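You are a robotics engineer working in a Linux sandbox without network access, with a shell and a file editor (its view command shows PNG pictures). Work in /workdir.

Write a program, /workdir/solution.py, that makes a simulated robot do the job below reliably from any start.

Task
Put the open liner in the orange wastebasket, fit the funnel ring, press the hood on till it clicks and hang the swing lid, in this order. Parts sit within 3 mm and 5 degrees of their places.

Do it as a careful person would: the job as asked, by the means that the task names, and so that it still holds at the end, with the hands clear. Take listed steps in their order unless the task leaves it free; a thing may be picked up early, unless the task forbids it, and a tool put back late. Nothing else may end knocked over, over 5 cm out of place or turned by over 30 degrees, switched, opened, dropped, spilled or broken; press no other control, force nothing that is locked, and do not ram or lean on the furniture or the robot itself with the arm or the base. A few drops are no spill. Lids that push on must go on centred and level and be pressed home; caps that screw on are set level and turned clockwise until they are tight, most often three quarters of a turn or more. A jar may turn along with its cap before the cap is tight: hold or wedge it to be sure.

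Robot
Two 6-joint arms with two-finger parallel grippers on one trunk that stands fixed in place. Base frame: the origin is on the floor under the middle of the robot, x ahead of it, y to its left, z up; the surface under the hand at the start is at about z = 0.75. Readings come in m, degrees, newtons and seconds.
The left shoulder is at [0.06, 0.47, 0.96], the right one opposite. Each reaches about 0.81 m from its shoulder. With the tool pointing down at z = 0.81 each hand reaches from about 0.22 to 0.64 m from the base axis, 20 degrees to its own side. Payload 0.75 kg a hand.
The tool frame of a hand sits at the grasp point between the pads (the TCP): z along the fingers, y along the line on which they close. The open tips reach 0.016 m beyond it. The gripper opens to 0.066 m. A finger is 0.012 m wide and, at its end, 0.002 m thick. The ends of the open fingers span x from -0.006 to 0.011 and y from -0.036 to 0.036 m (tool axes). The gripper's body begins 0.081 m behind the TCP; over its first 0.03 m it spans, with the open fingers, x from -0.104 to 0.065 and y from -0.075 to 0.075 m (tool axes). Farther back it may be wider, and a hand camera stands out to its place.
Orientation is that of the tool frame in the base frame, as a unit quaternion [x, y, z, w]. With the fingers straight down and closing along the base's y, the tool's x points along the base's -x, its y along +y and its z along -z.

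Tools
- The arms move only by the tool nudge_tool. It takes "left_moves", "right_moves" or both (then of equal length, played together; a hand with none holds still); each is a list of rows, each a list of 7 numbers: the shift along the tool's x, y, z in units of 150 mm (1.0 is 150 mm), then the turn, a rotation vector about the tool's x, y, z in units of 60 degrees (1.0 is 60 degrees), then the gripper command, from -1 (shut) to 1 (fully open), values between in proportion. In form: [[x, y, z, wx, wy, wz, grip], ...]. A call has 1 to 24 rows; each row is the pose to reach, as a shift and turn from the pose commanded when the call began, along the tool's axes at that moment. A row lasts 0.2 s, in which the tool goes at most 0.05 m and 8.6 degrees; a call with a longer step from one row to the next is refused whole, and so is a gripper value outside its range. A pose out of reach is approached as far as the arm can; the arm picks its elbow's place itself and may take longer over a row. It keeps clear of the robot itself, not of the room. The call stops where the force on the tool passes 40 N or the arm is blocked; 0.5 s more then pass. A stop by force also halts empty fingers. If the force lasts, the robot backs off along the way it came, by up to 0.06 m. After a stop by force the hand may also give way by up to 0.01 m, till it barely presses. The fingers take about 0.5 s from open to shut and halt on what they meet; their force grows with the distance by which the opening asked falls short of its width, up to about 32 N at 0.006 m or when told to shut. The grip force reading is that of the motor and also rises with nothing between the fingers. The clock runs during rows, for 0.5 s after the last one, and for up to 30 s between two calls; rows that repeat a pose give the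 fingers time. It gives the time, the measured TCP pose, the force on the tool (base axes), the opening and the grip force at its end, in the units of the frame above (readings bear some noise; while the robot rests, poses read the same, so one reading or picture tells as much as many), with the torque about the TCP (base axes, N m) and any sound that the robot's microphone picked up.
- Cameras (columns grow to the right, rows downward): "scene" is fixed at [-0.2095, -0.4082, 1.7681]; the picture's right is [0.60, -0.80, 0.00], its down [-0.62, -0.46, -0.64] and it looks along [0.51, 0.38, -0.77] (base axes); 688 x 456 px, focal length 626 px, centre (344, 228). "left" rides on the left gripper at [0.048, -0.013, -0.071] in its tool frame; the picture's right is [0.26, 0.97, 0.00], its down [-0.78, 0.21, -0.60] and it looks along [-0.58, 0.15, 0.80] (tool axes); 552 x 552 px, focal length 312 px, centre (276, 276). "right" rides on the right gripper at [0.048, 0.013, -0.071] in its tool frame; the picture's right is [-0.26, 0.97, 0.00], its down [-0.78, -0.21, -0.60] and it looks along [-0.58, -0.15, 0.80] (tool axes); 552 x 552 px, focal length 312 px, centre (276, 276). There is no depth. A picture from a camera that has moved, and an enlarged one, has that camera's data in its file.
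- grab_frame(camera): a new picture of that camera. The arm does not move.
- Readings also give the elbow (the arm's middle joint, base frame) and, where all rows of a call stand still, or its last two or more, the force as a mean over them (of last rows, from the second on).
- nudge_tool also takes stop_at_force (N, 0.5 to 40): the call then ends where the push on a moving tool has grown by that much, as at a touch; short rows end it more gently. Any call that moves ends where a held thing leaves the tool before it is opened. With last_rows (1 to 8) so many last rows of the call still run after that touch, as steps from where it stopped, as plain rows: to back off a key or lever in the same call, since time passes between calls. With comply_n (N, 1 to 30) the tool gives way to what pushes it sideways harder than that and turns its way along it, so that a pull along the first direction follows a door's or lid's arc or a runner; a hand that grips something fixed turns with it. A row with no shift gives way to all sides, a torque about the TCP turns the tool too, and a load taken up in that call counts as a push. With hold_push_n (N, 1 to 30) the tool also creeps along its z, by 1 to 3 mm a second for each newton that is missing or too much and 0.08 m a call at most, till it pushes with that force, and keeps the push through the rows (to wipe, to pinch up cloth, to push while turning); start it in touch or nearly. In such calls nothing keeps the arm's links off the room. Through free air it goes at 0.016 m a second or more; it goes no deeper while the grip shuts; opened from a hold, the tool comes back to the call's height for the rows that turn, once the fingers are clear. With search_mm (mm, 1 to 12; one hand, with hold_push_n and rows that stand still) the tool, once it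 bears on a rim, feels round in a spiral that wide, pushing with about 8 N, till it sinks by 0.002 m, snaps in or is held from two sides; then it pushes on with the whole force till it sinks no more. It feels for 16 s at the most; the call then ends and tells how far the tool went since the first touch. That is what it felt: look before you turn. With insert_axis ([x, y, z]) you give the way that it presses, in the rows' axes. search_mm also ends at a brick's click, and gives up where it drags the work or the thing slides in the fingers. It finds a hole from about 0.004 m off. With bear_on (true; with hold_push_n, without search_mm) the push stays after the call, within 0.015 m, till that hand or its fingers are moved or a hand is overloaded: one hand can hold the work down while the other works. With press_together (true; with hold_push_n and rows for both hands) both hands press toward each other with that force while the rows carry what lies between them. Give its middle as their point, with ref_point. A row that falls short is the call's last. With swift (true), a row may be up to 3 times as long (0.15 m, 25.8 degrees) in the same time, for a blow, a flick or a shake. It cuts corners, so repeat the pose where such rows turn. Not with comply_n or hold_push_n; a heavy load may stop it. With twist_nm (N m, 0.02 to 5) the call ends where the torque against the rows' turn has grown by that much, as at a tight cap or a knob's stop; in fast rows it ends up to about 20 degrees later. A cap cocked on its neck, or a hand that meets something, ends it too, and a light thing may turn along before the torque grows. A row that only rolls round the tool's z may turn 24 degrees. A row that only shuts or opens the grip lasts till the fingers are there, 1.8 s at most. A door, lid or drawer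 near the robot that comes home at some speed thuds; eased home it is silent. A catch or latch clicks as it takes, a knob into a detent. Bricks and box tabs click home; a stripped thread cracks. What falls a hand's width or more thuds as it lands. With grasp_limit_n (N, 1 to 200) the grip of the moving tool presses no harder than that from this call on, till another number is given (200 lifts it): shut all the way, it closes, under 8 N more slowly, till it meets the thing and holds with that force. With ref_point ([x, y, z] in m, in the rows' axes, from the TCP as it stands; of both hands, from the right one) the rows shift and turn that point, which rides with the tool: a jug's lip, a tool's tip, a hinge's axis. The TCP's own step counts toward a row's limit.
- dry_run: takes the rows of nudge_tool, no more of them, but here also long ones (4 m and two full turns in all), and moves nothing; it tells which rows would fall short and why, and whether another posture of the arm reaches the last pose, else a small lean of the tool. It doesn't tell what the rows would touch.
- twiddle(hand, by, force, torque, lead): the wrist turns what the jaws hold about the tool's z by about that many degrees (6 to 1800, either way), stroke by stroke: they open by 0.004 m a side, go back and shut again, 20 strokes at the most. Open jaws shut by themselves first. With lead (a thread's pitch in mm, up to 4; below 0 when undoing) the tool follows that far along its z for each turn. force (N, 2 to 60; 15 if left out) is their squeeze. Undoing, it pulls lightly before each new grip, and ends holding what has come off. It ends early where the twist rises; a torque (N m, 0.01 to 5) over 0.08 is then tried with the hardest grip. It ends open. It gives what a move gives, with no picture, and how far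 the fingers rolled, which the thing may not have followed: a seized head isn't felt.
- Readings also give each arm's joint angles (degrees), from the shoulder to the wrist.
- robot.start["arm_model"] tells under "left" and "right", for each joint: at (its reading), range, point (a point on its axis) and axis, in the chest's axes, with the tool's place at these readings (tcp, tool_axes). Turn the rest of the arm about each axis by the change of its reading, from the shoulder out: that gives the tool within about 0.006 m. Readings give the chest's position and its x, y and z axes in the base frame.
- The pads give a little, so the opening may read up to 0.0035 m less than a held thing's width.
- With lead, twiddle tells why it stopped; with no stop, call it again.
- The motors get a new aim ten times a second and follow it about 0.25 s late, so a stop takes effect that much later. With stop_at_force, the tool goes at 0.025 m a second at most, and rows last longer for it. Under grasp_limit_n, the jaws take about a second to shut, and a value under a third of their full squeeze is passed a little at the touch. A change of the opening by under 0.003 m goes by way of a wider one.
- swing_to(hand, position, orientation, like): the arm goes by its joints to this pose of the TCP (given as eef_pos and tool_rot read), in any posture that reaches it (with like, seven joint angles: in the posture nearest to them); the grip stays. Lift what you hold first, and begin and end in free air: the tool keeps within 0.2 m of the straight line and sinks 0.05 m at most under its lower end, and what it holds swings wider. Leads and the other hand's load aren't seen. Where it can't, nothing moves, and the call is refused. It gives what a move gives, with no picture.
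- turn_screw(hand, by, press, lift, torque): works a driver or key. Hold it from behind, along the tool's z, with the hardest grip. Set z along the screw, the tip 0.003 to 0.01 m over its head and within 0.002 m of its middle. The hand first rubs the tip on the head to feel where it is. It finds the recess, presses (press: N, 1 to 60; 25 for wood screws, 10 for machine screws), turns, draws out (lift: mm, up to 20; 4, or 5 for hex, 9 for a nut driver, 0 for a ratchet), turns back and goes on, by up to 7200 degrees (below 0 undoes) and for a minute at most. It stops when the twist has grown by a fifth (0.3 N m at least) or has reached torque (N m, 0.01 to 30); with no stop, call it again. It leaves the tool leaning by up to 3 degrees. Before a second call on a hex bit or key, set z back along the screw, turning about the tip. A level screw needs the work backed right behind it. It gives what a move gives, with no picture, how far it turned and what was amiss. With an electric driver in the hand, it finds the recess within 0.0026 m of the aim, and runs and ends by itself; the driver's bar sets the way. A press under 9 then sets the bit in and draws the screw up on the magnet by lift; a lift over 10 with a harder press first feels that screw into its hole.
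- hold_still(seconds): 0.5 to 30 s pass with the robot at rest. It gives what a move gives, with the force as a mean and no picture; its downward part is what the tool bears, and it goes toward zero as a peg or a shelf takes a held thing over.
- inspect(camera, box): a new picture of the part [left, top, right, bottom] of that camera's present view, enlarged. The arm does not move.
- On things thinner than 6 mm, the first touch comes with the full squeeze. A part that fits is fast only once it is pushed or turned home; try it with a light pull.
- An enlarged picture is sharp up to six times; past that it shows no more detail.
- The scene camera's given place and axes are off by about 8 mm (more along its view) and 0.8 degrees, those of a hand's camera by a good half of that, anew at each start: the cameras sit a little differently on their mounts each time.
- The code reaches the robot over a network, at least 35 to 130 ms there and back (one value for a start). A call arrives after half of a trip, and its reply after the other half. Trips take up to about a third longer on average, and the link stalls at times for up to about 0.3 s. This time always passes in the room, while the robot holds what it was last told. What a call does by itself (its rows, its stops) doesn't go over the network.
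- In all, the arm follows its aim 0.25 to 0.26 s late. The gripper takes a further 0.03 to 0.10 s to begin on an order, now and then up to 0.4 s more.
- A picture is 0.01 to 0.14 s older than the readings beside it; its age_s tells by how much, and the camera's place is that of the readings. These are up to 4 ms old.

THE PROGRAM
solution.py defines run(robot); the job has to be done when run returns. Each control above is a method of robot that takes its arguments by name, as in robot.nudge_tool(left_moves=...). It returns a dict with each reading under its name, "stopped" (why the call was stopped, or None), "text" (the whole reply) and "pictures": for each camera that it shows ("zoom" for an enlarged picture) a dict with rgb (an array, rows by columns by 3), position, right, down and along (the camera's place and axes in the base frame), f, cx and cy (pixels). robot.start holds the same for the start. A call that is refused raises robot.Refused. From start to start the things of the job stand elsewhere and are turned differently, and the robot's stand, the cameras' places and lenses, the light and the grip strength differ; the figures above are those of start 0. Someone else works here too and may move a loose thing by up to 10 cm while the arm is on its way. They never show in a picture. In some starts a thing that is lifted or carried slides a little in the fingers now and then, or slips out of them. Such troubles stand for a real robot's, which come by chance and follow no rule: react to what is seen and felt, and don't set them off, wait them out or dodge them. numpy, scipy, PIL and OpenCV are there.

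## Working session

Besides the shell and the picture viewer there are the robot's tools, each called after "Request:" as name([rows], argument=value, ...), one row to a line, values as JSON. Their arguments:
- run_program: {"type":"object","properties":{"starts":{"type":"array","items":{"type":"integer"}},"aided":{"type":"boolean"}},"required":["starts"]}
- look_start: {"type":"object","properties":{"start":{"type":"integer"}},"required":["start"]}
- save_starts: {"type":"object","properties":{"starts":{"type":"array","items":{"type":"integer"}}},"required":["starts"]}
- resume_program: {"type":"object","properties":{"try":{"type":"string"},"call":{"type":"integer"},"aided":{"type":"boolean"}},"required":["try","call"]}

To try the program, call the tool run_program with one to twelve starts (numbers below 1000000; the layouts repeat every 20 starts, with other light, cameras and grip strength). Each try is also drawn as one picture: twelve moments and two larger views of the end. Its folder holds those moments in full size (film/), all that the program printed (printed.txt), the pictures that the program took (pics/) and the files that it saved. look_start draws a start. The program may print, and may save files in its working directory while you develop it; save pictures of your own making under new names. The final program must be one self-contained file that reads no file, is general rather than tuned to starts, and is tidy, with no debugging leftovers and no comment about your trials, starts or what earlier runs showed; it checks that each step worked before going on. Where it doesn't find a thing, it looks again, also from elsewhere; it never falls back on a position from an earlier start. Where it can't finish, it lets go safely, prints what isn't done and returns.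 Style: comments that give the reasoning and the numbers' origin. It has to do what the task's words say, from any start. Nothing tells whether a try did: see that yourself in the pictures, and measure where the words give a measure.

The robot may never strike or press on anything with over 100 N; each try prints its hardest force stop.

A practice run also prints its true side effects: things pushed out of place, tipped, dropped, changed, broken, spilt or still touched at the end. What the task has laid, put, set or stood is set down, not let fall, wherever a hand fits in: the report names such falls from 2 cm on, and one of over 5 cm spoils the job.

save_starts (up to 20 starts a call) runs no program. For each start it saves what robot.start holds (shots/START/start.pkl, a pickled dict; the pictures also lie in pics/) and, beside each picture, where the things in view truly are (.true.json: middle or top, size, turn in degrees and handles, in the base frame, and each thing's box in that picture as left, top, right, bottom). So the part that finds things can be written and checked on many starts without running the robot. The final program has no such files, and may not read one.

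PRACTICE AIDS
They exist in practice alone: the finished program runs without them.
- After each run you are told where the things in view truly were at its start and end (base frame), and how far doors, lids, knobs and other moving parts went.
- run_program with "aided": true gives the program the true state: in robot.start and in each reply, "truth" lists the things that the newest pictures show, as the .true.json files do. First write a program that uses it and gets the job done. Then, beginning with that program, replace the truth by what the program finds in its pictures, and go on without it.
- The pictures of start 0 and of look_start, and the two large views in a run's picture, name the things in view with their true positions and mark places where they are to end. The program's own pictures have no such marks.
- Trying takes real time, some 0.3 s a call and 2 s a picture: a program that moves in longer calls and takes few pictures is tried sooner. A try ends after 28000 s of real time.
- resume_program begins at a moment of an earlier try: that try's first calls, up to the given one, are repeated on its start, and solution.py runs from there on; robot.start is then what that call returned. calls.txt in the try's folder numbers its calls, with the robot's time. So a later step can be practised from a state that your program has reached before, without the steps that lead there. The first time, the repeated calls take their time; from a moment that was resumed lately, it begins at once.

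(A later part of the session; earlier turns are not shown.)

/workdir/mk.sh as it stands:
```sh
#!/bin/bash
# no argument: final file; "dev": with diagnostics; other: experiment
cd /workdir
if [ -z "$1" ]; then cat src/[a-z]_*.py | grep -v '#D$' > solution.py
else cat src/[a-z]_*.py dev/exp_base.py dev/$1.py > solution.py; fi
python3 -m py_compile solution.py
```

```bash
cd /workdir && sed -n 262,320p src/f_job.py
```

```text
                         part.pose, stack.pose, pictures[-1].camera.pose))
            notes = (notes if len(fits) > 1 else []) + [(sum(fits[-1][:2]), len(fits), " ".join("%.2f/%d" % p.support(b, bodies) for p in pictures for b in bodies), "cam", fmt(offset(cameras[-1], pictures[-1].camera.pose)), "basket", fmt(offset(self.basket, stack.pose)))]  #D
            if any(share > (0.76 if len(fits) < 3 else 0.66) and below > 0.55 for share, below, *_ in fits):
                break
        *shares, frame, basket, camera = max(fits, key=lambda entry: entry[0] + entry[1])
        print("  fit %d of" % len(fits), *max(notes)[1:]); keep(self, shape, pictures, cameras, starts, basket_doubt, frame, basket)  #D
        tint = max(colour_share(picture, Body(frame, FIXED, shape), [Body(basket, FIXED, self.stack)]) for picture in watching)
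        print("  tint %.2f" % tint)  #D
        if shares[0] < 0.5 or shares[1] < 0.38 or tint < 0.27:
            raise Trouble(f"the {shape.name} and the basket do not show as they should")
        if len(pictures) > len(watching):
            self.skew = self.skew @ inverse(cameras[-1]) @ camera
        self.basket = basket
        return frame

    def measure_held(self, basket_doubt):
        """As measure, for the part in the hand, which may have swung or slid about the pinch."""
        self.check_grip()
        plan, tool = self.plan, self.plan.hand.tool()
        pinch, frame = apply(tool @ TIP, (0, 0, -8 * MM)), tool @ self.in_hand
        # It droops about the pinched wall, by giving way, and swings about the closing line, by slipping.
        axis = unit(np.cross((0, 0, 1), tool[:3, 1])) * np.sign(tool[:3, 1] @ (frame[:3, 3] - pinch))
        starts = [about(pinch, axis * droop * DEG) @ frame for droop in (0, 7, -7, 14, 21)]
        starts += [shift(z=-6 * MM) @ start for start in starts[:2]]
        starts += [about(pinch, tool[:3, 1] * swing * DEG) @ frame for swing in (-10, 10, -20, 20)]
        held = self.measure(plan.shape, starts, basket_doubt)
        self.in_hand = inverse(plan.hand.tool()) @ held
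        print("  in hand", fmt(offset(inverse(plan.grip), self.in_hand)), "at", fmt(offset(same_way(self.seat(plan.shape, self.basket), held), held)), plan.hand.width()); tru(self.rig.reading, plan.shape)  #D
        return held

    def tools_in(self):
        """The held part's poses on its way in, and the tool poses that bring it there."""
        plan, shape, tool = self.plan, self.plan.shape, self.plan.hand.tool()
        held = tool @ self.in_hand
        seat = same_way(self.seat(shape, self.basket), held)
        across = np.array([plan.pinch.closing == 0, plan.pinch.closing == 90])
        side = np.where((plan.grip @ TIP)[:2, 3] > 0, -1, 1)  # the end away from the fingers
        if shape is HOOD:
            # Its low corner pushes the ring back where that juts out over the rim, reach allowing.
            jut = (inverse(seat) @ self.basket @ self.fitted[RING])[:2, 3]
            side = max(CORNERS, key=lambda corner: (
                within_reach(plan.hand, plan.goal @ way_in(HOOD, corner)[0] @ plan.grip), corner @ (jut + 0.7 * MM * side)))
        droop = np.arcsin(-held[2, :2] @ (side * across)) / DEG
        if shape is LINER:  # let go, it settles about 2 mm toward the pinched corner
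            seat = seat @ shift(*2 * MM * side * ~across)
        frames = [seat @ step for step in way_in(shape, side * across if shape in (LINER, RING) else side, max(droop, 7))]
        tools = [frame @ inverse(self.in_hand) for frame in frames]
        if shape is RING:
            # Its grip is a hinge, so the hand need not turn as the near edge comes down.
            hinge = np.r_[-side * across * (RING.size[:2] - 4.4 * MM), RING.size[2]]
            tools[2] = shift(*apply(frames[2], hinge) - apply(frames[1], hinge)) @ tools[1]
        if shape is LINER:
            # It is let go a little short of the floor, since a foot that touches slides away as it rights
            # itself; and, by 15 mm at most, before the outer finger's back meets the rim.
            lift = shift(z=np.clip(5 * MM - over_rim(inverse(self.basket) @ tools[1], 4.5 * MM), 0, 9 * MM))
            frames[1], tools[1] = lift @ frames[1], lift @ tools[1]
        return frames, tools

    def line_up(self, basket_doubt):
```

```bash
cd /workdir && cat src/c_arm.py src/d_rig.py
```

```text
# ---------------------------------------------------------------- arms

class Linkage:
    """Kinematics of one arm, sized from robot.start["arm_model"].

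    The six angles turn about z, y, y, z, y, z of an arm that points straight up at zero.
    """

    def __init__(self, start, hand):
        model = start["arm_model"][hand]
        chest = from_axes(*start["chest axes"], start["chest position"])
        joints = [0, 1, 3, 4, 5, 6]  # the model's third joint is a dummy without travel
        _, shoulder, elbow, _, wrist, _ = np.array(model["point"])[joints]
        self.base = chest @ shift(*shoulder)
        self.upper, self.fore, self.palm = np.linalg.norm(
            np.diff([shoulder, elbow, wrist, model["tcp"]], axis=0), axis=1)
        # The upper arm is cranked forward; the left arm counts its three rolls the other way.
        self.crank = np.arccos(unit(elbow - shoulder)[2]) - model["at"][1] * DEG
        mirror = np.sign(model["axis"][0][2])
        self.limits = np.sort(np.array(model["range"])[joints].T * (mirror, 1, 1, mirror, 1, mirror), 0) * DEG

    def frames(self, angles):
        """Frames after each of the six joints; the last one is the tool's."""
        a = angles
        steps = (spin(z=a[0]), spin(y=a[1]),
                 pose(self.upper * np.array([np.sin(self.crank), 0, np.cos(self.crank)]), (0, a[2], 0)),
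                 spin(z=a[3]), pose((0, 0, self.fore), (0, a[4], 0)), pose((0, 0, self.palm), (0, 0, a[5])))
        return list(itertools.accumulate(steps, np.matmul, initial=self.base))[1:]

    def tool(self, angles):
        return self.frames(angles)[-1]

    def levers(self, angles):
        """The lever that a downward force at the tool has on each joint."""
        frames = self.frames(angles)
        return np.array([frame[:3, axis] @ np.cross((frames[5] - frame)[:3, 3], (0, 0, -1))
                         for frame, axis in zip(frames, (2, 1, 1, 2, 1, 2))])

    def angles(self, tool):
        """Joint angles with the elbow up and the wrist bent down, or None out of reach."""
        tool = inverse(self.base) @ tool
        x, y, z = tool[:3, 3] - self.palm * tool[:3, 2]
        bend = (x * x + y * y + z * z - self.upper ** 2 - self.fore ** 2) / (2 * self.upper * self.fore)
        if abs(bend) > 1.01:
            return None
        bend = np.arccos(np.clip(bend, -1, 1))
        waist = np.arctan2(y, x)
        lean = np.arctan2(np.hypot(x, y), z) - np.arctan2(self.fore * np.sin(bend), self.upper + self.fore * np.cos(bend))
        wrist = (spin(y=-lean - bend) @ spin(z=-waist) @ tool)[:3, :3]
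        return np.array([waist, lean - self.crank, bend + self.crank, np.arctan2(wrist[1, 2], wrist[0, 2]),
                         np.arccos(np.clip(wrist[2, 2], -1, 1)), np.arctan2(wrist[2, 1], -wrist[2, 0])])

    def solve(self, tool):
        """As angles, but None also near a joint's limit, the stretched arm or the robot's body."""
        angles = self.angles(tool)
        if angles is None or angles[2] < self.crank + 12 * DEG or angles[4] < 15 * DEG:
            return None
        # The robot keeps its hands off its platform and its arms' feet; dry runs showed by how much.
        x, y, z = apply(tool, HULL).T
        if (((x < 0.195) & (z < 0.835)) | ((np.hypot(x - self.base[0, 3], y - self.base[1, 3]) < 0.11) & (z < 1))).any():
            return None
        return angles if ((angles > self.limits[0] + 7 * DEG) & (angles < self.limits[1] - 7 * DEG)).all() else None


class Trouble(Exception):
    """A step did not work out; the text says how."""


# The joints are soft and have friction. Measured: each gives by SAG for a metre of lever, and
# slides only while its command leads by LEAD, plus LEAD_BY_LEVER for a metre of lever.
SAG = np.array([0, 2.05, 1.43, 1.6, 1.6, 0]) * DEG
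LEAD = np.array([0.28, 0, 0.2, 0.2, 0.18, 0.35]) * DEG
LEAD_BY_LEVER = np.array([0, 1.45, 1.1, 0, 0, 0]) * DEG
FULL_OPENING = 0.066
DOWN = spin(y=np.pi)  # fingers down, closing along y
PARKING = (0.24, 0.45, 1.14)  # high, and ahead of the shoulder (left hand; mirrored for the right)


class Hand:
    """One arm. All poses here are true ones: the readings are corrected by `error`."""

    def __init__(self, rig, name):
        self.rig, self.name = rig, name
        self.side = 1 if name == "left" else -1
        self.linkage = Linkage(rig.reading, name)
        self.error = np.zeros(6)  # true minus read joint angles, learnt from the pictures
        self.aim = self.read()  # joint angles last asked for
        self.bias, self.drag = np.zeros(6), np.zeros(6)  # sag and friction beyond the model, here and now
        self.opening = FULL_OPENING  # opening last commanded
        self.caution = 1  # weight of firmness and clearance in the choice of grips; it grows with each mishap
        self.mount, self.mount_quality = camera_mount(name, rig.reading["pictures"][name])

    def as_read(self):
        reading = self.rig.reading
        return pose(reading[self.name + "_eef_pos"], Rotation.from_quat(reading[self.name + "_tool_rot"]).as_rotvec())

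    def read(self):
        return self.linkage.angles(self.as_read())

    def tool(self):
        return self.linkage.tool(self.read() + self.error)

    def width(self):
        return self.rig.reading[self.name + "_gripper_width"]

    def looking(self, eye, target, up):
        """Tool pose that puts the camera at eye, with the target 18 degrees above the picture's
        middle, where the fingers do not hide it."""
        along = unit(np.subtract(target, eye))
        right = unit(np.cross(along, up))
        return from_axes(right, np.cross(along, right), along, eye) @ spin(x=-18 * DEG) @ inverse(self.mount)

    def angles_for(self, tool):
        angles = self.linkage.angles(tool)
        if angles is None:
            raise Trouble(f"a pose is out of the {self.name} hand's reach")
        return angles - self.error

    def sag(self, angles):
        return SAG * self.linkage.levers(angles)

    def rows(self, path):
        """Rows for nudge_tool that lead through these joint angles, with the sag made good."""
        origin, *tools = (self.linkage.tool(angles - self.sag(angles)) for angles in (self.aim, *path))
        return [[*map(float, offset(origin, tool) / np.repeat([0.15, 60 * DEG], 3)),
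                 2 * float(self.opening) / FULL_OPENING - 1] for tool in tools]

    def play(self, path, **options):
        for k in range(0, len(path), 24):
            self.rig.send({self: path[k:k + 24]}, **options)

    def timed(self, corners, pace):
        """Joint angles for each 0.2 s along the corners, at pace times 0.15 m and 35 degrees a second."""
        path = np.concatenate([corners[:1]] + [np.linspace(a, b, 9)[1:] for a, b in zip(corners, corners[1:])])
        tools = [self.linkage.tool(angles) for angles in path]
        steps = np.array([offset(a, b) for a, b in zip(tools, tools[1:])]).reshape(-1, 2, 3)
        clock = np.r_[0, np.cumsum((np.linalg.norm(steps, axis=2) / (0.03, 7 * DEG)).max(1) / pace + 1e-6)]
        ticks = np.linspace(0, clock[-1], int(clock[-1]) + 2)[1:]
        return np.array([np.interp(ticks, clock, joint) for joint in path.T]).T

    def move(self, waypoints, pace=1.0):
        self.play(self.timed([self.aim, *waypoints], pace))

    def go(self, tool, pace=1.0):
        self.move([self.angles_for(tool)], pace)

    def glide(self, tool, pace=0.5):
        """As go, but in a straight line."""
        start = self.tool()
        self.move([self.angles_for(moved(start, offset(start, tool) * share))
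                   for share in (0.25, 0.5, 0.75, 1)], pace)

    def drawn_back(self, tool):
        """The waypoint over a pose, and nearer to the shoulder, by which the hand comes and goes, if it is in reach."""
        homeward = 0.03 * unit((self.linkage.base - tool)[:2, 3])
        ways = [self.linkage.solve(shift(*homeward, up) @ tool) for up in (0.11, 0.07, 0.04)]
        return [angles - self.error for angles in ways if angles is not None][:1]

    def park(self):
        parking = self.angles_for(shift(*np.multiply(PARKING, (1, self.side, 1))) @ DOWN)
        if np.abs(parking - self.aim)[:5].max() > 3 * DEG:
            low = self.tool()[2, 3] < 1.08
            self.move(self.drawn_back(self.tool()) * int(low) + [np.r_[parking[:5], self.aim[5]]])
        # Rows count from the robot's last command, which a stop leaves unknown. Free air tells it.
        if np.abs(self.aim - self.read()).max() > 1.5 * DEG:
            print("  resync", (self.aim - self.read()) / DEG)  #D
            self.aim = self.read()
        self.bias, self.drag = np.zeros(6), np.zeros(6)

    def retreat(self):
        """Parks from wherever a mishap has left the hand."""
        if self.tool()[2, 3] < 0.96:
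            self.glide(self.tool() @ shift(z=-0.035), 0.2)
        self.park()

    def visit(self, tool):
        """Goes to a pose by way of the parking place, where the wide hand has room to roll."""
        self.park()
        goal = self.angles_for(tool)
        self.move([np.r_[self.aim[:5], goal[5]]], 1.2)
        self.move(self.drawn_back(tool) + [goal])

    def grip(self, opening, **options):
        self.opening = opening
        self.play([self.aim] * 4, **options)

    def step(self, goal, pace, free):
        """A precise move to joint angles, good to about 1 mm. The command leads each joint by what
        its friction takes, and lets off at the end, or the joint would creep on.

        What a move through free air misses by goes half into the next one's lead.
        """
        here = self.read()
        course = np.sign(goal - here) * (np.abs(goal - here) > 0.08 * DEG)
        lead = self.bias + course * (LEAD + LEAD_BY_LEVER * np.abs(self.linkage.levers(goal)) + self.drag)
        path = [here, *self.timed([here, goal], pace), goal, goal, goal]
        self.play([angles + lead for angles in path] + [goal + self.bias])
        if free:
            miss = np.clip(goal - self.read(), -0.6 * DEG, 0.6 * DEG) * (np.abs(goal - here) > 0.25 * DEG) / 4
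            self.bias, self.drag = self.bias + miss, self.drag + course * miss

    def follow(self, tool, pace=0.1, free=False):
        """Goes precisely along a straight line, in steps of 25 mm at most."""
        start = self.tool()
        way = offset(start, tool)
        for share in np.linspace(0, 1, int(np.linalg.norm(way[:3]) / 0.025) + 2)[1:]:
            self.step(self.angles_for(moved(start, way * share)), pace, free)

    def land(self, tool, pace=0.2):
        """As follow, through free air, with up to three more steps to get within 0.8 mm sideways."""
        for _ in range(4):
            self.follow(tool, pace, free=True)
            if np.linalg.norm((self.tool() - tool)[:3, 3] * (1, 1, 0.5)) < 0.8 * MM:
                break


# ---------------------------------------------------------------- seeing with the hands

WORK_AREA = ((0.14, 0.7), (-0.77, 0.63))
# Camera places and the points looked at (left hand; mirrored for the right) for searching the
# table: high, and on the robot's side of the clutter at the back.
LOOKOUTS = [((0.25, 0.42, 1.24), (0.38, 0.4, 0.76)), ((0.25, 0.22, 1.24), (0.4, 0.16, 0.78)),
            ((0.32, 0.1, 1.2), (0.44, -0.02, 0.83)), ((0.38, 0.3, 1.24), (0.5, 0.25, 0.78)),
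            ((0.18, 0.3, 1.2), (0.26, 0.2, 0.78)), ((0.36, 0.55, 1.22), (0.45, 0.58, 0.76))]
UNCALIBRATED = (0.01,) * 3 + (3 * DEG,) * 3
CALIBRATED = (4 * MM,) * 3 + (1.2 * DEG,) * 3


class Rig:
    """The robot, its hands and what is known about the parts' places."""

    def __init__(self, robot):
        self.robot, self.reading = robot, robot.start
        self.hands = [Hand(self, name) for name in HANDS]
        self.left, self.right = self.hands
        self.spots = []  # x, y and yaw of each place where a part has stood
        self.spot_of = {}  # part's name -> index of its present spot
        self.leeway = (0.05, 15 * DEG)  # a part that seems farther off its spot has been moved; wide till calibrated
        self.snapped = False  # whether the microphone has heard something snap home
        self.sightings = []  # (hand, read joint angles, index of the spot, part in the tool frame)

    def other(self, hand):
        return self.right if hand is self.left else self.left

    def place(self, shape):
        x, y, yaw = self.spots[self.spot_of[shape.name]]
        return shift(x, y, TABLE) @ spin(z=yaw)

    def new_spot(self, shape, frame):
        """Notes that a part has come to stand elsewhere."""
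        self.spot_of[shape.name] = len(self.spots)
        self.spots.append(np.r_[frame[:2, 3], heading(frame)])

    def send(self, paths, **options):
        """Moves one hand or both; paths gives the joint angles for each of their rows."""
        try:
            self.reading = self.robot.nudge_tool(
                **{hand.name + "_moves": hand.rows(path) for hand, path in paths.items()}, **options)
        except self.robot.Refused as refusal:
            raise Trouble(f"a move was refused ({refusal})") from None
        self.snapped |= "snap" in str(self.reading.get("heard"))
        short = any(np.abs(path[-1] - hand.read()).max() > 8 * DEG for hand, path in paths.items())
        for hand, path in paths.items():
            # After a stop, or a row that fell short, the robot's command is where the tool is.
            hand.aim = hand.read() + hand.sag(hand.read()) if self.reading["stopped"] or short else np.array(path[-1])
            hand.caution += bool(self.reading["stopped"])
        if self.reading["stopped"] or short:
            raise Trouble(f"a move ended early ({self.reading['stopped'] or 'out of reach'})")

    def rest(self, seconds=0.5):
        self.reading = self.robot.hold_still(seconds=seconds)

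    def picture(self, hand, around=None, radius=0.125):
        """A new picture of the hand's camera, enlarged to a ball around a point if one is given."""
        camera = hand.tool() @ hand.mount
        if around is None:
            data = self.robot.grab_frame(camera=hand.name)["pictures"][hand.name]
            if hand.mount_quality < 0.9 and hand.width() > FULL_OPENING - 0.6 * MM:
                hand.mount, hand.mount_quality = max(
                    (hand.mount, hand.mount_quality), camera_mount(hand.name, data), key=lambda m: m[1])
                camera = hand.tool() @ hand.mount
        else:
            lens = self.robot.start["pictures"][hand.name]
            size = len(lens["rgb"])
            x, y, z = apply(inverse(camera), around)
            half = int(np.clip(1.1 * lens["f"] * radius / z, 70, size / 2))
            u, v = np.clip(np.array([x, y]) * lens["f"] / z + size / 2, half, size - half).astype(int).tolist()
            data = self.robot.inspect(camera=hand.name, box=[u - half, v - half, u + half, v + half])["pictures"]["zoom"]
        known = sum(sighting[0] is hand for sighting in self.sightings) > 2
        return Picture(data, Body(camera, CALIBRATED if known else UNCALIBRATED),
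                       [apply(inverse(camera) @ h.tool(), gripper_surface(h.width())) for h in self.hands])

    def calibrate(self):
        """Fits the joints' errors and the spots to the sightings so far.

        Constant joint offsets explain the readings' error to about 1 mm and 0.3 degrees.
        """
        spread = np.tile([0.8, 0.8, 0.8, 2.5, 2.5, 2.5], 2) * DEG

        def misfit(values):
            errors, spots = values[:12].reshape(2, 6), values[12:].reshape(-1, 3)
            return np.concatenate([values[:12] / spread] + [
                offset(shift(*spots[number, :2], TABLE) @ spin(z=spots[number, 2]),
                       hand.linkage.tool(angles + errors[self.hands.index(hand)]) @ seen)
                / np.repeat([1.5 * MM, 0.6 * DEG], 3) for hand, angles, number, seen in self.sightings])

        values = np.concatenate([hand.error for hand in self.hands] + self.spots)
        for _ in range(2):
            miss = misfit(values)
            weight = (1 + (miss / 2) ** 2) ** -0.25
            jacobian = np.array([misfit(values + 1e-6 * e) - miss for e in np.eye(len(values))]).T / 1e-6
            values = values - np.linalg.lstsq(jacobian * weight[:, None], miss * weight, rcond=1e-9)[0]
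        self.left.error, self.right.error = values[:12].reshape(2, 6)
        self.spots = list(values[12:].reshape(-1, 3))

    def record(self, hand, picture, part):
        """Learns from a part that stands upright on the table; returns its pose as this hand sees it."""
        name, seen = part.shape.name, part.pose
        if name in self.spot_of:
            seen = same_way(seen, self.place(part.shape))
            step = offset(self.place(part.shape), seen)
        if name not in self.spot_of or np.hypot(*step[:2]) > self.leeway[0] or abs(step[5]) > self.leeway[1]:
            self.new_spot(part.shape, seen)
        in_tool = hand.mount @ inverse(picture.camera.pose) @ seen
        self.sightings.append((hand, hand.read(), self.spot_of[name], in_tool))
        self.calibrate()
        picture.camera.pose = hand.tool() @ hand.mount
        print("  seen", hand.name, name, self.spot_of[name], fmt(offset(self.place(part.shape), hand.tool() @ in_tool)))  #D
        return hand.tool() @ in_tool

    def search(self, hand, shapes, looks=1):
        """Looks from one lookout after the other, at least `looks`, till all shapes are found.

        Returns those that were not.
        """
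        missing = list(shapes)
        self.other(hand).park()
        hand.park()
        for number, lookout in enumerate(LOOKOUTS):
            if not missing and number >= looks:
                break
            hand.opening = FULL_OPENING
            hand.go(hand.looking(*np.multiply(lookout, (1, hand.side, 1)), up=(-1, 0, 0)))
            picture = self.picture(hand)
            for shape in shapes:
                part = recognise(picture, shape, WORK_AREA, [self.place(shape)] if shape.name in self.spot_of else [])
                if part:
                    self.record(hand, picture, part)
                    missing = [other for other in missing if other is not shape]
        hand.park()
        return missing

    def relocate(self, hand, shape, picture):
        """Fits a part that should stand near its last place to the picture, and learns from that.

        Returns its pose as this hand sees it; the picture's camera is left to go with that pose.
        """
        last, camera, fits = self.place(shape), picture.camera.pose, []
        for x, y in ((0, 0), (1, 0), (-1, 0), (0, 1), (0, -1)):
            picture.camera.pose, part = camera, Body(last @ shift(0.01 * x, 0.01 * y), STANDING, shape)
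            fit([picture], [part])
            support, count = picture.support(part)
            print("  relocate %.2f/%d" % (support, count), fmt(offset(last, part.pose)))  #D
            fits.append((support * (count > 60), part, picture.camera.pose))
            if max(entry[0] for entry in fits) > (0.85 if len(fits) < 3 else 0.75):
                break
        support, part, picture.camera.pose = max(fits, key=lambda entry: entry[0])
        if support < 0.57 or np.abs(offset(last, part.pose)[:2]).max() > 0.025:
            raise Trouble(f"the {shape.name} is not where it was")
        return same_way(self.record(hand, picture, part), last)
```

```bash
cd /workdir && cat src/e_plan.py
```

```text
# ---------------------------------------------------------------- how the parts go in

CORNERS = np.array(list(itertools.product((1, -1), repeat=2)))


def tipped(pivot, rise_x, rise_y):
    """A tilt about a low point (mm) that makes a part rise by these angles (degrees) along x and y."""
    return about(np.multiply(pivot, MM), np.array([rise_y, -rise_x, 0]) * DEG)


def way_in(shape, side, droop=0):
    """The poses, relative to its seat, through which a part goes in; it is lined up at the first.

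    The arms are good to about 2 mm, the hood's and the lid's fits to 1.5 and 1.1 mm. So these
    go in tilted: the low end dips in with room to spare and slides up to its wall, which leaves
    the whole play for the high end. Should it slide too far, the light basket gives way.
    `side` has the signs (x, y) of the low end; `droop` is the angle by which the ring hangs.
    """
    x, y = side
    if shape is LINER:
        # Leaning away from the outer finger, it leaves that 8 mm more room at the basket's rim.
        low = tipped((58 * x, 44.3 * y, 0), -3 * x, -3 * y)
        steps = [((0, 0, height), low) for height in (160, 6)]
    elif shape is RING:
        # The far edge is set on the rim; the near one follows till the finger under it nears the rim.
        low, last = (tipped((75 * x, 62.5 * y, 22.5), -x * angle, -y * angle) for angle in (droop, 6.5 if y else 5.5))
        steps = [((x, y, 9), low), ((x / 2, y / 2, -1), low), ((x / 2, y / 2, -1), last)]
    elif shape is HOOD:
        # The skirt is 15.5 mm deep, and the tilt lifts the next corners by 10.5 mm.
        low = tipped((76.5 * x, 64 * y, 0), -4 * x, -4.8 * y)
        steps = [((10 * x, 10 * y, 22), low), ((-2 * x, -2 * y, 6), low), ((-2 * x, -2 * y, 5), np.eye(4))]
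    else:
        # The lid's ends meet the gables from 15 mm over the seat on; the tilt lifts one end by 12 mm.
        low = tipped((58.2 * x, 0, 22), -6 * x, 0)
        steps = [((-8 * x, 0, 21), low), ((1.8 * x, 0, 5), low), ((1.2 * x, 0, 1), np.eye(4))]
    return [shift(*np.multiply(step, MM)) @ tilt for step, tilt in steps]


# ---------------------------------------------------------------- choosing grips and views

# Heights of the parts' feet in the finished basket: its floor is 4 mm thick, the ring's 2.5 mm
# flange lies on the 150 mm rim, the hood's plate on the flange, and the pins in the notches.
SEAT = {LINER: 4 * MM, RING: 127.5 * MM, HOOD: 137 * MM, LID: 156.8 * MM}
# Heights of the feet on the way: 3 cm over what is to be crossed; the ring droops by up to 5 cm.
TRAVEL = {LINER: 0.935, RING: 0.975, HOOD: 0.94, LID: 0.965}
LOOK_BACK = shift(z=-0.11)  # from here the hand's camera shows the whole part that it is about to grip

# Points that the gripper passes on its way from there.
SWEPT = np.concatenate([np.r_[HULL, UNDERSIDE] + LOOK_BACK[:3, 3] * share for share in np.linspace(0, 1, 5)])

# A pinch: where the fingers' end goes (mm, part frame), the heading along which they close, their
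# slant from the vertical, the thickness between them (mm), and a cost for being less firm.
Pinch = collections.namedtuple("Pinch", "point closing slant thickness cost")
# A plan: `grip` is the tool in the part's frame, `turn` the part's turn from source to goal, or
# None if it cannot stay upright on the way.
Plan = collections.namedtuple("Plan", "hand shape pinch grip source goal turn cost")
# What is on the desk: the other things (shape and pose), the spots that parts have left free, and
# the middle (x, y) and the front (x) of the row in which they all stood.
Desk = collections.namedtuple("Desk", "things spots middle front")


def pinches(shape, lean):
    """The ways to pinch a part. The hand may lean along the pinched wall, since the pads stay flat."""
    if shape is LINER:
        # Pinched in the middle of a wall, the liner bends and hangs 20 degrees askew; next to a corner
        # it hangs nearly straight. A hand that leans over the corner has to stay farther from it.
        for side in (1, -1):
            gap = 14 + 22 * max(0, np.tan(side * lean))
            cost = (gap - 14) / 3 + abs(lean) / (6 * DEG)  # a leaning finger also meets the basket's rim sooner
            yield Pinch((side * (60.8 - gap), 46.8, 121), 90, 0, 1.5, cost)
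            yield Pinch((60.1, -side * (47.5 - gap), 121), 0, 0, 1.5, cost + 1)
    elif shape is RING:
        # The slope leaves upright fingers only 3 mm of the flange. Slanted ones get deep enough
        # for the outer one to prop up the funnel, once the ring has drooped by 12 to 30 degrees.
        # The more it droops, the sooner it slides off that finger.
        for (slant, depth), along in itertools.product(((40, 16), (35, 13.5), (30, 11)), (0, -20, 20)):
            inward, z = depth * np.sin(slant * DEG), 23.75 - depth * np.cos(slant * DEG)
            cost = (40 - slant) ** 2 / 11 + abs(along) / 8
            yield Pinch((along, 58.1 - inward, z), 90, slant, 7, cost)
            yield Pinch((70.6 - inward, along, z), 0, slant, 7, cost + 0.5)
    elif shape is HOOD:
        yield Pinch((61.7, 0, 30), 0, 0, 4.9, 0)  # a gable
    else:
        yield Pinch((0, 0, 32.5), 90, 0, 5.4, 0)  # the tab, across
        yield Pinch((0, 0, 33), 0, 0, 43.2, 2)  # and along


def grips(shape):
    """Pinches, their tool poses in the part's frame and their leans."""
    for lean, half, flip in itertools.product(np.arange(-56, 57, 8) * DEG, (0, np.pi), (0, np.pi)):
        for pinch in pinches(shape, lean):
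            wall = spin(z=half) @ shift(*np.multiply(pinch.point, MM)) @ spin(z=(pinch.closing - 90) * DEG)
            yield pinch, wall @ spin(x=-pinch.slant * DEG) @ spin(y=lean) @ spin(z=flip) @ DOWN @ inverse(TIP), abs(lean)


def clearance(points, shape, frame):
    """Least distance of points from the box round a part."""
    local = apply(inverse(frame), points) - (0, 0, shape.size[2] / 2)
    return np.linalg.norm(np.maximum(np.abs(local) - shape.size * (1, 1, 0.5), 0), axis=1).min()


def raised(frame, height):
    """The pose with its origin at this height."""
    return shift(z=height - frame[2, 3]) @ frame


def carry_path(plan):
    """Poses of a part on its way from over its source to over its goal."""
    start, end = (raised(frame, TRAVEL[plan.shape]) for frame in (plan.source, plan.goal))
    if plan.turn is None:  # the joints take the shortest way, and the part is lifted by as much as it dips
        ends = [plan.hand.angles_for(frame @ plan.grip) + plan.hand.error for frame in (start, end)]
        frames = [plan.hand.linkage.tool(angles) @ inverse(plan.grip) for angles in np.linspace(*ends, 13)]
        return [shift(z=start[2, 3] - apply(frame, plan.shape.points)[:, 2].min()) @ frame for frame in frames]
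    # It turns late, away from the clutter.
    turn = plan.turn + (heading(end) - heading(start) - plan.turn + np.pi) % (2 * np.pi) - np.pi
    return [shift(*(end - start)[:3, 3] * share) @ about(start[:3, 3], (0, 0, turn * share ** 1.5)) @ start
            for share in np.linspace(0, 1, 13)]


def solve_path(hand, tools):
    """Joint angles along tool poses, or None if the arm cannot follow them without a jump."""
    path = []
    for tool in tools:
        path.append(hand.linkage.solve(tool))
        if path[-1] is None or np.abs(path[-1] - path[-2:][0]).max() > 60 * DEG:
            return None


def within_reach(hand, tool):
    """Whether the elbow stays bent by 28 degrees, which leaves 2 cm of reach for lining a part up."""
    angles = hand.linkage.solve(tool)
    return angles is not None and angles[2] > hand.linkage.crank + 28 * DEG


def over_rim(tool, opening):
    """How high the fingers' backs pass over the basket's rim; the tool pose is in the basket's frame."""
    backs = [(np.linspace(*FINGER_EDGES[0], 30) + (0, opening / 2, 0)) * (x, y, 1) for x in (-0.5, 1) for y in (-1, 1)]
    backs = apply(tool, np.concatenate(backs))
    return backs[(np.abs(backs[:, :2]) > (71.8 * MM, 59.3 * MM)).any(1), 2].min(initial=1) - BASKET.size[2]


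def crowding(frame, pinch, grip, obstacles):
    """Cost of gripping or releasing a part at frame, for the hand's nearness to the table and other parts."""
    tool = frame @ grip
    hull = apply(tool, HULL)
    tips = apply(tool @ TIP, [(0, side * (pinch.thickness / 2 + 20) * MM, 0) for side in (-1, 1)])
    around = np.r_[tips, apply(tool, SWEPT)]
    room = min([hull[:, 2].min() - TABLE] + [
        clearance(around, *other) for other in obstacles if clearance(frame[None, :3, 3], *other) > 0.02])
    return max(0, 0.03 - room) / 0.007 if room > 8 * MM else np.inf


def trespass(tools, middle):
    """Cost of these tool poses for how deep the hand gets into the zones where the desk's clutter is.

    They are counted from the middle of the row of parts, with 3 cm to spare: a leaflet leans at the
    desk's left end, a tall divider stands at the right end, and cups stand behind.
    """
    x, y, z = (np.concatenate([apply(tool, HULL) for tool in tools]) - (*middle, TABLE)).T
    zones = ((x - 0.37 * z, y - 0.34, 0.24 - z), (x - 0.13, -y - 0.45, 0.35 - z), (x - 0.2, 0.14 - z))
    return (max(np.min(zone, 0).max(initial=0) for zone in zones) / 0.012) ** 2


def awkwardness(hand, tool, lean, path):
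    """Cost of a leaning hand, of an arm that is nearly stretched, and of a camera that does not look down."""
    stretch, grazing = max(0, 55 * DEG - path[:, 2].min()), max(0, (tool @ hand.mount)[2, 2] + 0.65)
    return (lean / (22 * DEG)) ** 2 + stretch / (8 * DEG) + 12 * grazing


def plan_transfer(hands, shape, source, target, desk):
    """Chooses hand, grip and turn for taking a part from source to target; None if there is no way."""
    options, height = [], TRAVEL[shape]
    # The hood's way in starts well aside, toward any corner; each that is out of reach costs.
    sways = [way_in(HOOD, side)[0] for side in CORNERS if shape is HOOD]
    for hand, (pinch, grip, lean) in itertools.product(hands, grips(shape)):
        pick = source @ grip
        ends = solve_path(hand, [pick @ LOOK_BACK, pick, raised(source, height) @ grip])
        for half in (0, np.pi) * (ends is not None):
            goal = target @ spin(z=half)
            tools = [raised(goal, height) @ grip, goal @ grip]
            over = solve_path(hand, tools)
            if over is None or not all(within_reach(hand, tool) for tool in tools):
                continue
            cost = (pinch.cost * hand.caution + awkwardness(hand, pick, lean, np.r_[ends, over])
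                    + 3 * sum(not within_reach(hand, goal @ sway @ grip) for sway in sways)
                    + sum(crowding(frame, pinch, grip, desk.things) for frame in (source, goal)))
            turn = (heading(goal) - heading(source) + np.pi) % (2 * np.pi) - np.pi
            options += [Plan(hand, shape, pinch, grip, source, goal, way, cost + (5 if way is None else abs(way) / (150 * DEG)))
                        for way in (turn, turn - np.copysign(2 * np.pi, turn), None) if cost < np.inf]
    best = None
    for plan in sorted(options, key=lambda plan: plan.cost):
        if best and best.cost < plan.cost:
            break
        hand, look = plan.hand, source @ plan.grip @ LOOK_BACK
        tools = [frame @ plan.grip for frame in (source, *carry_path(plan), plan.goal)]
        approach = [look, *map(hand.linkage.tool, hand.drawn_back(look))]
        cost = plan.cost + hand.caution * trespass(approach + tools, desk.middle)
        if (not best or cost < best.cost) and solve_path(hand, tools) is not None:
            best = plan._replace(cost=cost)
    return best


def plan_route(hands, shape, source, seat, desk):
    """The direct transfer to the seat or, if that is much more awkward, one by way of a free spot.

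    Returns the transfers, none if there is no way.
    """
    direct = plan_transfer(hands, shape, source, seat, desk)
    best = (direct.cost, [direct]) if direct else (np.inf, [])
    regrip = 8  # what a second grip costs
    for (x, y), yaw, aside in itertools.product(desk.spots, np.arange(0, 180, 20) * DEG, (0, -0.04)):
        halt = shift(x, y + aside * np.sign(y - seat[1, 3]), TABLE) @ spin(z=yaw)
        halt[0, 3] += min(0, desk.front - apply(halt, shape.points)[:, 0].min())  # as near to the robot as is safe
        if best[0] < regrip + 3 or min(clearance(apply(halt, shape.points), *other) for other in desk.things) < 0.02:
            continue
        second = plan_transfer(hands, shape, halt, seat, desk)
        first = second and second.cost + regrip < best[0] and plan_transfer(hands, shape, source, halt, desk)
        if first and first.cost + second.cost + regrip < best[0]:
            best = (first.cost + second.cost + regrip, [first, second])
    return best[1]


def arm_points(hand, angles):
    """Points on the gripper's hull and along the forearm."""
    frames = hand.linkage.frames(angles)
    return np.concatenate([apply(frames[5], HULL), apply(frames[5], [(0, -0.036, 0.016), (0, 0.036, 0.016)]),
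                           np.linspace(frames[2][:3, 3], frames[4][:3, 3], 6)])


def plan_view(hand, bodies, target, elevations, busy, screens, other_eye, start=None):
    """The tool pose from which the hand's camera shows most of the bodies' contours, or None.

    The hand keeps clear of the busy points, also on its way from the joint angles start. Screens
    are triangles that hide things. A view at right angles to that from other_eye is preferred,
    since each camera judges depth poorly.
    """
    options = []
    for azimuth, elevation, distance, up in itertools.product(
            range(0, 360, 15), range(25, 66, 10), (0.28, 0.33, 0.39, 0.46), (1, -1)):
        eye = (shift(*target) @ spin(z=azimuth * DEG) @ spin(y=-elevation * DEG) @ shift(x=distance))[:3, 3]
        tool = hand.looking(eye, target, (0, 0, up))
        angles = hand.linkage.solve(tool)
        if angles is None or abs(angles[3]) > 100 * DEG:
            continue
        way = [angles] if start is None else np.linspace(angles, start, 5)[:-1]
        points = np.concatenate([arm_points(hand, step) for step in way])
        room = np.linalg.norm(points[:, None] - busy, axis=2).min()
        # Behind the basket stand tall things; in front of it nothing is higher than 0.97 m.
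        if points[:, 2].min() < 0.99 or points[points[:, 2] < 1.1, 0].max(initial=0) > target[0] + 0.03 or room < 0.07:
            continue
        square = np.linalg.norm(np.cross(unit(eye - target), unit(other_eye - target)))
        steep = max(0, elevations[0] - elevation, elevation - elevations[1])
        options.append(((0.5 if start is None else 2) * square - 2.5 * distance + 5 * min(room, 0.11) - 0.1 * abs(angles[3]) - steep / 40, tool))

    def merit(option):
        tool = option[1]
        camera, shares = tool @ hand.mount, []
        hiding = np.concatenate([*screens, apply(tool, gripper_surface(FULL_OPENING))])
        for body in bodies:
            index, contour = body.shape.visible((inverse(body.pose) @ camera)[:3, 3])
            rim = apply(body.pose, body.shape.points[index[contour]][::4])
            seen = apply(inverse(camera), rim)
            others = [apply(other.pose, other.shape.triangles) for other in bodies if other is not body]
            inside = (np.abs(seen[:, :2]) < 0.8 * seen[:, 2:]).all(1)
            shares.append((inside & ~behind(np.concatenate([hiding, *others]), camera[:3, 3], rim)).mean())
        return option[0] + np.average(np.log(np.add(shares, 0.05)), weights=(2, 1))

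    return max(sorted(options, key=lambda option: -option[0])[:25], key=merit, default=(0, None))[1]


def plan_overhead(hands, target):
    """The hand and tool pose with which a camera looks down on a point most steeply."""
    for elevation, distance, hand, up in itertools.product(range(85, 40, -5), (0.28, 0.22), hands, (1, -1)):
        homeward = np.arctan2(*(hand.linkage.base[:3, 3] - target)[1::-1])
        eye = (shift(*target) @ spin(z=homeward) @ spin(y=-elevation * DEG) @ shift(x=distance))[:3, 3]
        tool = hand.looking(eye, target, (0, 0, up))
        if hand.linkage.solve(tool) is not None:
            return hand, tool
    raise Trouble("no camera can look into the basket")


def on_rim(basket, quarter):
    """The frame in the middle of the rim's outside at one of the basket's four walls, with y outward."""
    return basket @ spin(z=quarter * np.pi / 2) @ shift(0, BASKET.size[1 - quarter % 2], BASKET.size[2] - 1.5 * MM)


def plan_nudge(hands, shape, basket, quarter, along):
    """The hand, tool pose and opening with which a push ends, that far along a wall; or None.

    For the ring the outer pad lies on the rim, and the other finger is in the hole. For the liner
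    the inner finger's end is where the centred liner's wall is, 17 mm in from the rim's outside.
    """
    options, wall = [], on_rim(basket, quarter)
    for hand, lean, step, flip, less in itertools.product(
            hands, np.arange(-48, 49, 8) * DEG, range(-2, 3), (0, np.pi), (0,) if shape is RING else (0, 6 * MM, 12 * MM)):
        if shape is RING:
            opening, place, way = FULL_OPENING, along, ((0.02, 0.05), (0.02, 0), (-0.005, 0))
            middle = spin(x=-8 * step * DEG) @ shift(place, -opening / 2, -11 * MM)
        else:
            # Pushed higher up, the liner rocks and does not slide. The finger widens by 17 degrees
            # to either side, and has to stay clear of the next walls.
            opening, depth, way = 36 * MM, (42 * MM, 30 * MM)[quarter % 2] - less, ((0, 0.08), (0, 0))
            room = LINER.size[quarter % 2] - 12 * MM
            place = np.clip(along, -room - depth * np.tan(lean - 17 * DEG), room - depth * np.tan(lean + 17 * DEG))
            middle = shift(place, -17 * MM, -depth - 14 * MM) @ spin(x=(7 - 7 * step) * DEG) @ shift(y=opening / 2)
        tool = wall @ middle @ spin(y=lean) @ spin(z=flip) @ DOWN @ inverse(TIP)
        if clearance(apply(tool, UNDERSIDE), BASKET, basket) < 11 * MM:
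            continue
        path = solve_path(hand, [shift(*out * wall[:3, 1]) @ shift(z=up) @ tool for out, up in way])
        if path is not None:
            jut = max(0, apply(tool, HULL)[:, 0].max() - wall[0, 3] - 0.06)
            cost = awkwardness(hand, tool, lean, path) + 2 * step ** 2 + 2 * (step > 0) + (abs(place - along) + 3 * less) / 0.008 + jut / 0.02
            options.append((cost, hand, tool, opening))
    return min(options, key=lambda option: option[0])[1:] if options else None


def plan_press(hands, hood):
    """Tool poses that set both hands' shut fingers on opposite points of the hood's plate, or None.

    The hood clicks only if it goes down level, and its middle is open, so it takes two hands.
    Each keeps 25 mm to its own side of an upright plane through the hood's middle.
    """
    planes = np.array([(np.sin(angle), np.cos(angle), 0) for angle in np.arange(-60, 61, 15) * DEG])
    options = []
    for x, y in itertools.product((0, -30, 30, -55, 55), (-57, 57)):
        choices = []
        for hand in hands:
            point = apply(hood, np.array([x * hand.side, y * hand.side, 18]) * MM)
            homeward = np.arctan2(*(hand.linkage.base[:3, 3] - point)[1::-1])
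            costs, tools = [np.full(len(planes), np.inf)], [None]
            for lean, veer, roll in itertools.product(range(8, 57, 12), (-35, 0, 35), range(0, 360, 30)):
                tool = (shift(*point) @ spin(z=homeward + veer * DEG) @ spin(y=lean * DEG)
                        @ spin(z=roll * DEG) @ DOWN @ inverse(TIP))
                hull = apply(tool, HULL)
                room = (hand.side * (hull - hood[:3, 3]) @ planes.T).min(0)
                # The fingers must not lean over the opening, where the gables are.
                if room.max() < 0.025 or tool[:3, 2] @ hood[:3, 1] * np.sign(y * hand.side) > 0.15:
                    continue
                angles = hand.linkage.solve(tool)
                if angles is not None and hand.linkage.solve(shift(z=0.03) @ tool) is not None:
                    stretch = max(0, 55 * DEG - angles[2]) / (8 * DEG)
                    jut = max(0, hull[:, 0].max() - hood[0, 3] - 0.08) / 0.02
                    costs.append(np.where(room < 0.025, np.inf, (lean / 25) ** 2 + stretch + jut + abs(x) / 60))
                    tools.append(tool)
            choices.append([(cost.min(), tools[cost.argmin()]) for cost in np.transpose(costs)])
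        options += [(left[0] + right[0], [left[1], right[1]]) for left, right in zip(*choices)]
    cost, tools = min(options, key=lambda option: option[0])
    return tools if cost < np.inf else None
```

```bash
cd /workdir && ./mk.sh dev && cat dev/exp_base.py | head -80 && cat dev/dev.py
```

```text
import pickle as _pk, time
_print=print
def print(*a):
    t=' '.join(map(str,a)); open('diag.txt','a').write(t+'\n')
    if not t.startswith(' ') and not t.startswith('=='): _print(t)
class Log:
    """Development wrapper: records every call."""
    def __init__(s, robot):
        s._r = robot; s.start = robot.start; s.Refused = robot.Refused; s.log = [('start', {}, robot.start)]
    def __getattr__(s, name):
        def call(**kw):
            r = getattr(s._r, name)(**kw); s.log.append((name, kw, r))
            if r.get('heard') or r.get('stopped'): print('  !!', len(s.log)-1, name, r.get('heard'), r.get('stopped'))
            return r
        return call
    def save(s): _pk.dump(s.log, open('log.pkl', 'wb'))
def toolT(s,h): return pose(s[h+'_eef_pos'],Rotation.from_quat(s[h+'_tool_rot']).as_rotvec())
_run = run
def run(robot):
    np.set_printoptions(suppress=True, linewidth=200)
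    robot = Log(robot)
    try: main(robot)
    finally: robot.save(); _pk.dump(KEPT, open('meas.pkl','wb')); print('cpu', round(time.process_time()))
def fmt(v): return '[%s | %s]'%(' '.join('%.1f'%x for x in v[:3]/MM),' '.join('%.1f'%x for x in v[3:]/DEG))
def show(name,T): print(name, (T[:3,3]/MM).round(1), (Rotation.from_matrix(T[:3,:3]).as_euler('xyz')/DEG).round(1))
TN={'liner':'open liner','funnel ring':'funnel ring','hood':'basket hood','swing lid':'swing lid'}
def tru(r,shape):
    T={t['name']:t for t in r.get('truth',[])}; t=T.get(TN[shape.name]); b=T.get('orange wastebasket')
    if t and b:
        d=spin(z=-b['yaw']*DEG)[:3,:3]@(np.array(t['centre'])-b['centre'])/MM
        print('   TRUE',shape.name,d.round(1),'yaw',(t['yaw']-b['yaw']+90)%180-90 if 'yaw' in t else '','tilt',t.get('tilt',''),b['tilt'],t.get('top_z',''),'basket',b['centre'],b['yaw'])
def desc(p):
    if p is None: return 'NONE'
    W=spin(z=(p.pinch.closing-90)*DEG)[:3,0]
    return '%s %d,%d/%d l%2.0f t%4.0f c%.0f'%(p.hand.name[0],*p.pinch.point[:2],p.pinch.slant,np.arcsin(abs(p.grip[:3,2]@W))/DEG,999 if p.turn is None else p.turn/DEG,p.cost)
KEPT=[]
def keep(job,shape,pictures,cameras,starts,doubt,frame,basket):
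    KEPT.append(dict(shape=shape.name,pics=[(dict(rgb=p.rgb,f=p.focal,cx=p.centre[0]+.5,cy=p.centre[1]+.5),c,p.screens,p.camera.pose,p.camera.doubt) for p,c in zip(pictures,cameras)],
        starts=starts,doubt=doubt,prior=job.basket,frame=frame,basket=basket,fitted={s.name:f for s,f in job.fitted.items()},truth=job.rig.reading.get('truth'),call=len(job.rig.robot.log),
        tool=job.rig.other(job.observer).tool(),held=job.plan is not None))
import io as _io
STATES=[]
class _P(_pk.Pickler):
    def persistent_id(s,o):
        if isinstance(o,Log): return 'ROBOT'
        if isinstance(o,type) and globals().get(o.__name__) is o: return o.__name__
        if isinstance(o,Shape):
            for n in ('BASKET','LINER','RING','HOOD','LID'):
                if globals()[n] is o: return n
def checkpoint(job,label,args):
    b=_io.BytesIO(); _P(b).dump((job,args)); r=job.rig.robot
    k=len(r.log)-1+r.__dict__.get("base",0); STATES.append((k,label,b.getvalue())); print("  @",k,label)
def restore(robot,run,call,label=None):
    class U(_pk.Unpickler):
        def persistent_load(s,n): return robot if n=='ROBOT' else globals()[n]
    robot.start=_pk.load(open('/workdir/runs/%s/states.pkl'%run,'rb'))[0]; _START.append(robot.start)
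    return U(_io.BytesIO([b for c,l,b in _pk.load(open('/workdir/runs/%s/states.pkl'%run,'rb'))[1] if c==call and label in (None,l)][-1])).load()
def _wrap(name):
    f=getattr(Job,name)
    def g(s,*a): checkpoint(s,name,a); return f(s,*a)
    setattr(Job,name,g)
for _n in ('complete','pick','insert','release','inspect','press','take_stock'): _wrap(_n)
_run2=run
def run(robot):
    try: _run2(robot)
    finally: _pk.dump((_START[0] if _START else robot.start,STATES),open('states.pkl','wb'))
_START=[]
def resume(robot,*cands):
    def gap(c): return abs(float(open('/workdir/runs/%s/calls.txt'%c[0]).read().split('\n')[c[1]-1].split()[1])-robot.start['time_s'])
    c=min(cands,key=gap); print('resumed',c,'%.2f'%gap(c)); now=robot.start
    job,args=restore(robot,*c); robot.base=c[1]
    if 'left_eef_pos' in now: job.rig.reading=now
    return job,args
main = _run
```

Request:
run_program(starts=[163,174,167,155,156,158], aided=true)

```text
start 163: the program ran to its end; ended at 779 s after 375 calls; force stops 0; side effects: none; picture: runs/039_start163/film.png
truly, at the start (base frame, m): open liner middle [0.47, 0.055, 0.808]; funnel ring middle [0.545, -0.323, 0.762], turned -2.0 degrees; swing lid middle [0.426, 0.306, 0.772], turned 95.0 degrees; basket hood middle [0.504, -0.537, 0.778], turned -53.0 degrees; orange wastebasket middle [0.484, -0.098, 0.825], turned 159.0 degrees
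truly, at the end (base frame, m): open liner middle [0.391, 0.066, 0.798]; funnel ring middle [0.545, -0.323, 0.762], turned -2.0 degrees; swing lid middle [0.426, 0.306, 0.772], turned 95.0 degrees; basket hood middle [0.504, -0.537, 0.778], turned -53.0 degrees
Trouble: the liner is not where it was.
Trouble: the liner is not firmly in the fingers.
Trouble: the liner is not firmly in the fingers.
Trouble: the liner is not firmly in the fingers.
Trouble: the liner is not firmly in the fingers.
Trouble: the liner is not firmly in the fingers.
Trouble: the liner is not firmly in the fingers.
Trouble: the liner is not firmly in the fingers.
Giving up: the liner is not in place after 8 tries.
Not done: liner, funnel ring, hood, swing lid
cpu 182

start 174: the program ran to its end; ended at 1029 s after 475 calls; force stops 0; side effects: none; picture: runs/039_start174/film.png
truly, at the start (base frame, m): open liner middle [0.42, 0.205, 0.808]; funnel ring middle [0.475, -0.243, 0.762], turned -111.0 degrees; swing lid middle [0.369, 0.393, 0.772], turned -86.0 degrees; basket hood middle [0.497, -0.476, 0.778], turned -88.0 degrees; orange wastebasket middle [0.451, 0.008, 0.825], turned 12.0 degrees; paper cup middle [0.72, 0.12, 0.806], turned -90.0 degrees
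truly, at the end (base frame, m): open liner middle [0.451, 0.008, 0.812]; funnel ring middle [0.451, 0.006, 0.89], turned 11.0 degrees; swing lid middle [0.452, 0.007, 0.931], turned -169.0 degrees; basket hood middle [0.451, 0.007, 0.916], turned 11.0 degrees
truly, parts that move: spray bottle trigger turns from 0 (shut) to 20 (open) degrees: -0 at the start, -0 to -0 on the way, -0 at the end
Trouble: the swing lid is not where it was.
Done.
cpu 135

start 167: the program ran to its end; ended at 846 s after 401 calls; force stops 0; side effects: none; picture: runs/039_start167/film.png
truly, at the start (base frame, m): open liner middle [0.42, 0.055, 0.808]; desk bin top [0.389, -0.097, 0.754], turned -88.0 degrees; funnel ring middle [0.519, -0.336, 0.762], turned 138.0 degrees; swing lid middle [0.371, 0.269, 0.772], turned -92.0 degrees; basket hood middle [0.489, -0.608, 0.778], turned 20.0 degrees; orange wastebasket middle [0.389, -0.097, 0.825], turned -88.0 degrees; spare bin bag middle [0.662, 0.126, 0.757]; paper cup middle [0.72, -0.03, 0.806], turned -90.0 degrees
truly, at the end (base frame, m): open liner middle [0.387, -0.096, 0.812]; funnel ring middle [0.388, -0.098, 0.89], turned -87.0 degrees; swing lid middle [0.389, -0.097, 0.931], turned -88.0 degrees; basket hood middle [0.388, -0.097, 0.916], turned 92.0 degrees; basket leaflet middle [0.558, 0.413, 0.857], turned -79.0 degrees
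Done.
cpu 107

start 155: the program ran to its end; ended at 861 s after 417 calls; force stops 0; side effects: none; picture: runs/039_start155/film.png
truly, at the start (base frame, m): open liner middle [0.37, 0.105, 0.808]; desk bin top [0.4, -0.1, 0.754], turned 166.0 degrees; funnel ring middle [0.416, -0.29, 0.762], turned 178.0 degrees; swing lid middle [0.325, 0.309, 0.772], turned -96.0 degrees; basket hood middle [0.461, -0.521, 0.778], turned 55.0 degrees; orange wastebasket middle [0.4, -0.1, 0.825], turned 166.0 degrees; paper cup middle [0.67, 0.02, 0.806], turned -90.0 degrees; spare bin bag middle [0.612, 0.176, 0.757]
truly, at the end (base frame, m): open liner middle [0.4, -0.098, 0.812]; funnel ring middle [0.399, -0.1, 0.89], turned 166.0 degrees; swing lid middle [0.399, -0.1, 0.931], turned 166.0 degrees; basket hood middle [0.399, -0.1, 0.916], turned -14.0 degrees; basket leaflet middle [0.492, 0.47, 0.857], turned -90.0 degrees
Done.
cpu 125

start 156: the program ran to its end; ended at 550 s after 281 calls; force stops 0; side effects: none; picture: runs/039_start156/film.png
truly, at the start (base frame, m): open liner middle [0.32, 0.205, 0.808]; desk bin top [0.32, 0.033, 0.754], turned 56.0 degrees; funnel ring middle [0.381, -0.216, 0.762], turned 165.0 degrees; swing lid middle [0.296, 0.324, 0.772], turned 1.0 degrees; basket hood middle [0.364, -0.389, 0.778], turned 6.0 degrees; orange wastebasket middle [0.32, 0.033, 0.825], turned 56.0 degrees
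truly, at the end (base frame, m): open liner middle [0.319, 0.03, 0.812]; funnel ring middle [0.32, 0.032, 0.89], turned -124.0 degrees; swing lid middle [0.321, 0.033, 0.931], turned 56.0 degrees; basket hood middle [0.32, 0.032, 0.916], turned 56.0 degrees; basket leaflet middle [0.422, 0.571, 0.857], turned -99.0 degrees
Done.
cpu 79

start 158: the program ran to its end; ended at 766 s after 346 calls; force stops 0; side effects: none; picture: runs/039_start158/film.png
truly, at the start (base frame, m): open liner middle [0.42, 0.105, 0.808]; funnel ring middle [0.439, -0.246, 0.762], turned -113.0 degrees; swing lid middle [0.387, 0.252, 0.772], turned -82.0 degrees; basket hood middle [0.454, -0.46, 0.778], turned -177.0 degrees; orange wastebasket middle [0.494, -0.045, 0.825], turned 165.0 degrees
truly, at the end (base frame, m): open liner middle [0.494, -0.043, 0.813]; funnel ring middle [0.493, -0.044, 0.89], turned -17.0 degrees; swing lid middle [0.492, -0.044, 0.931], turned -17.0 degrees; basket hood middle [0.492, -0.044, 0.916], turned 163.0 degrees; basket leaflet middle [0.557, 0.481, 0.857], turned -86.0 degrees
Trouble: the funnel ring is not where it was.
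Done.
cpu 107
```

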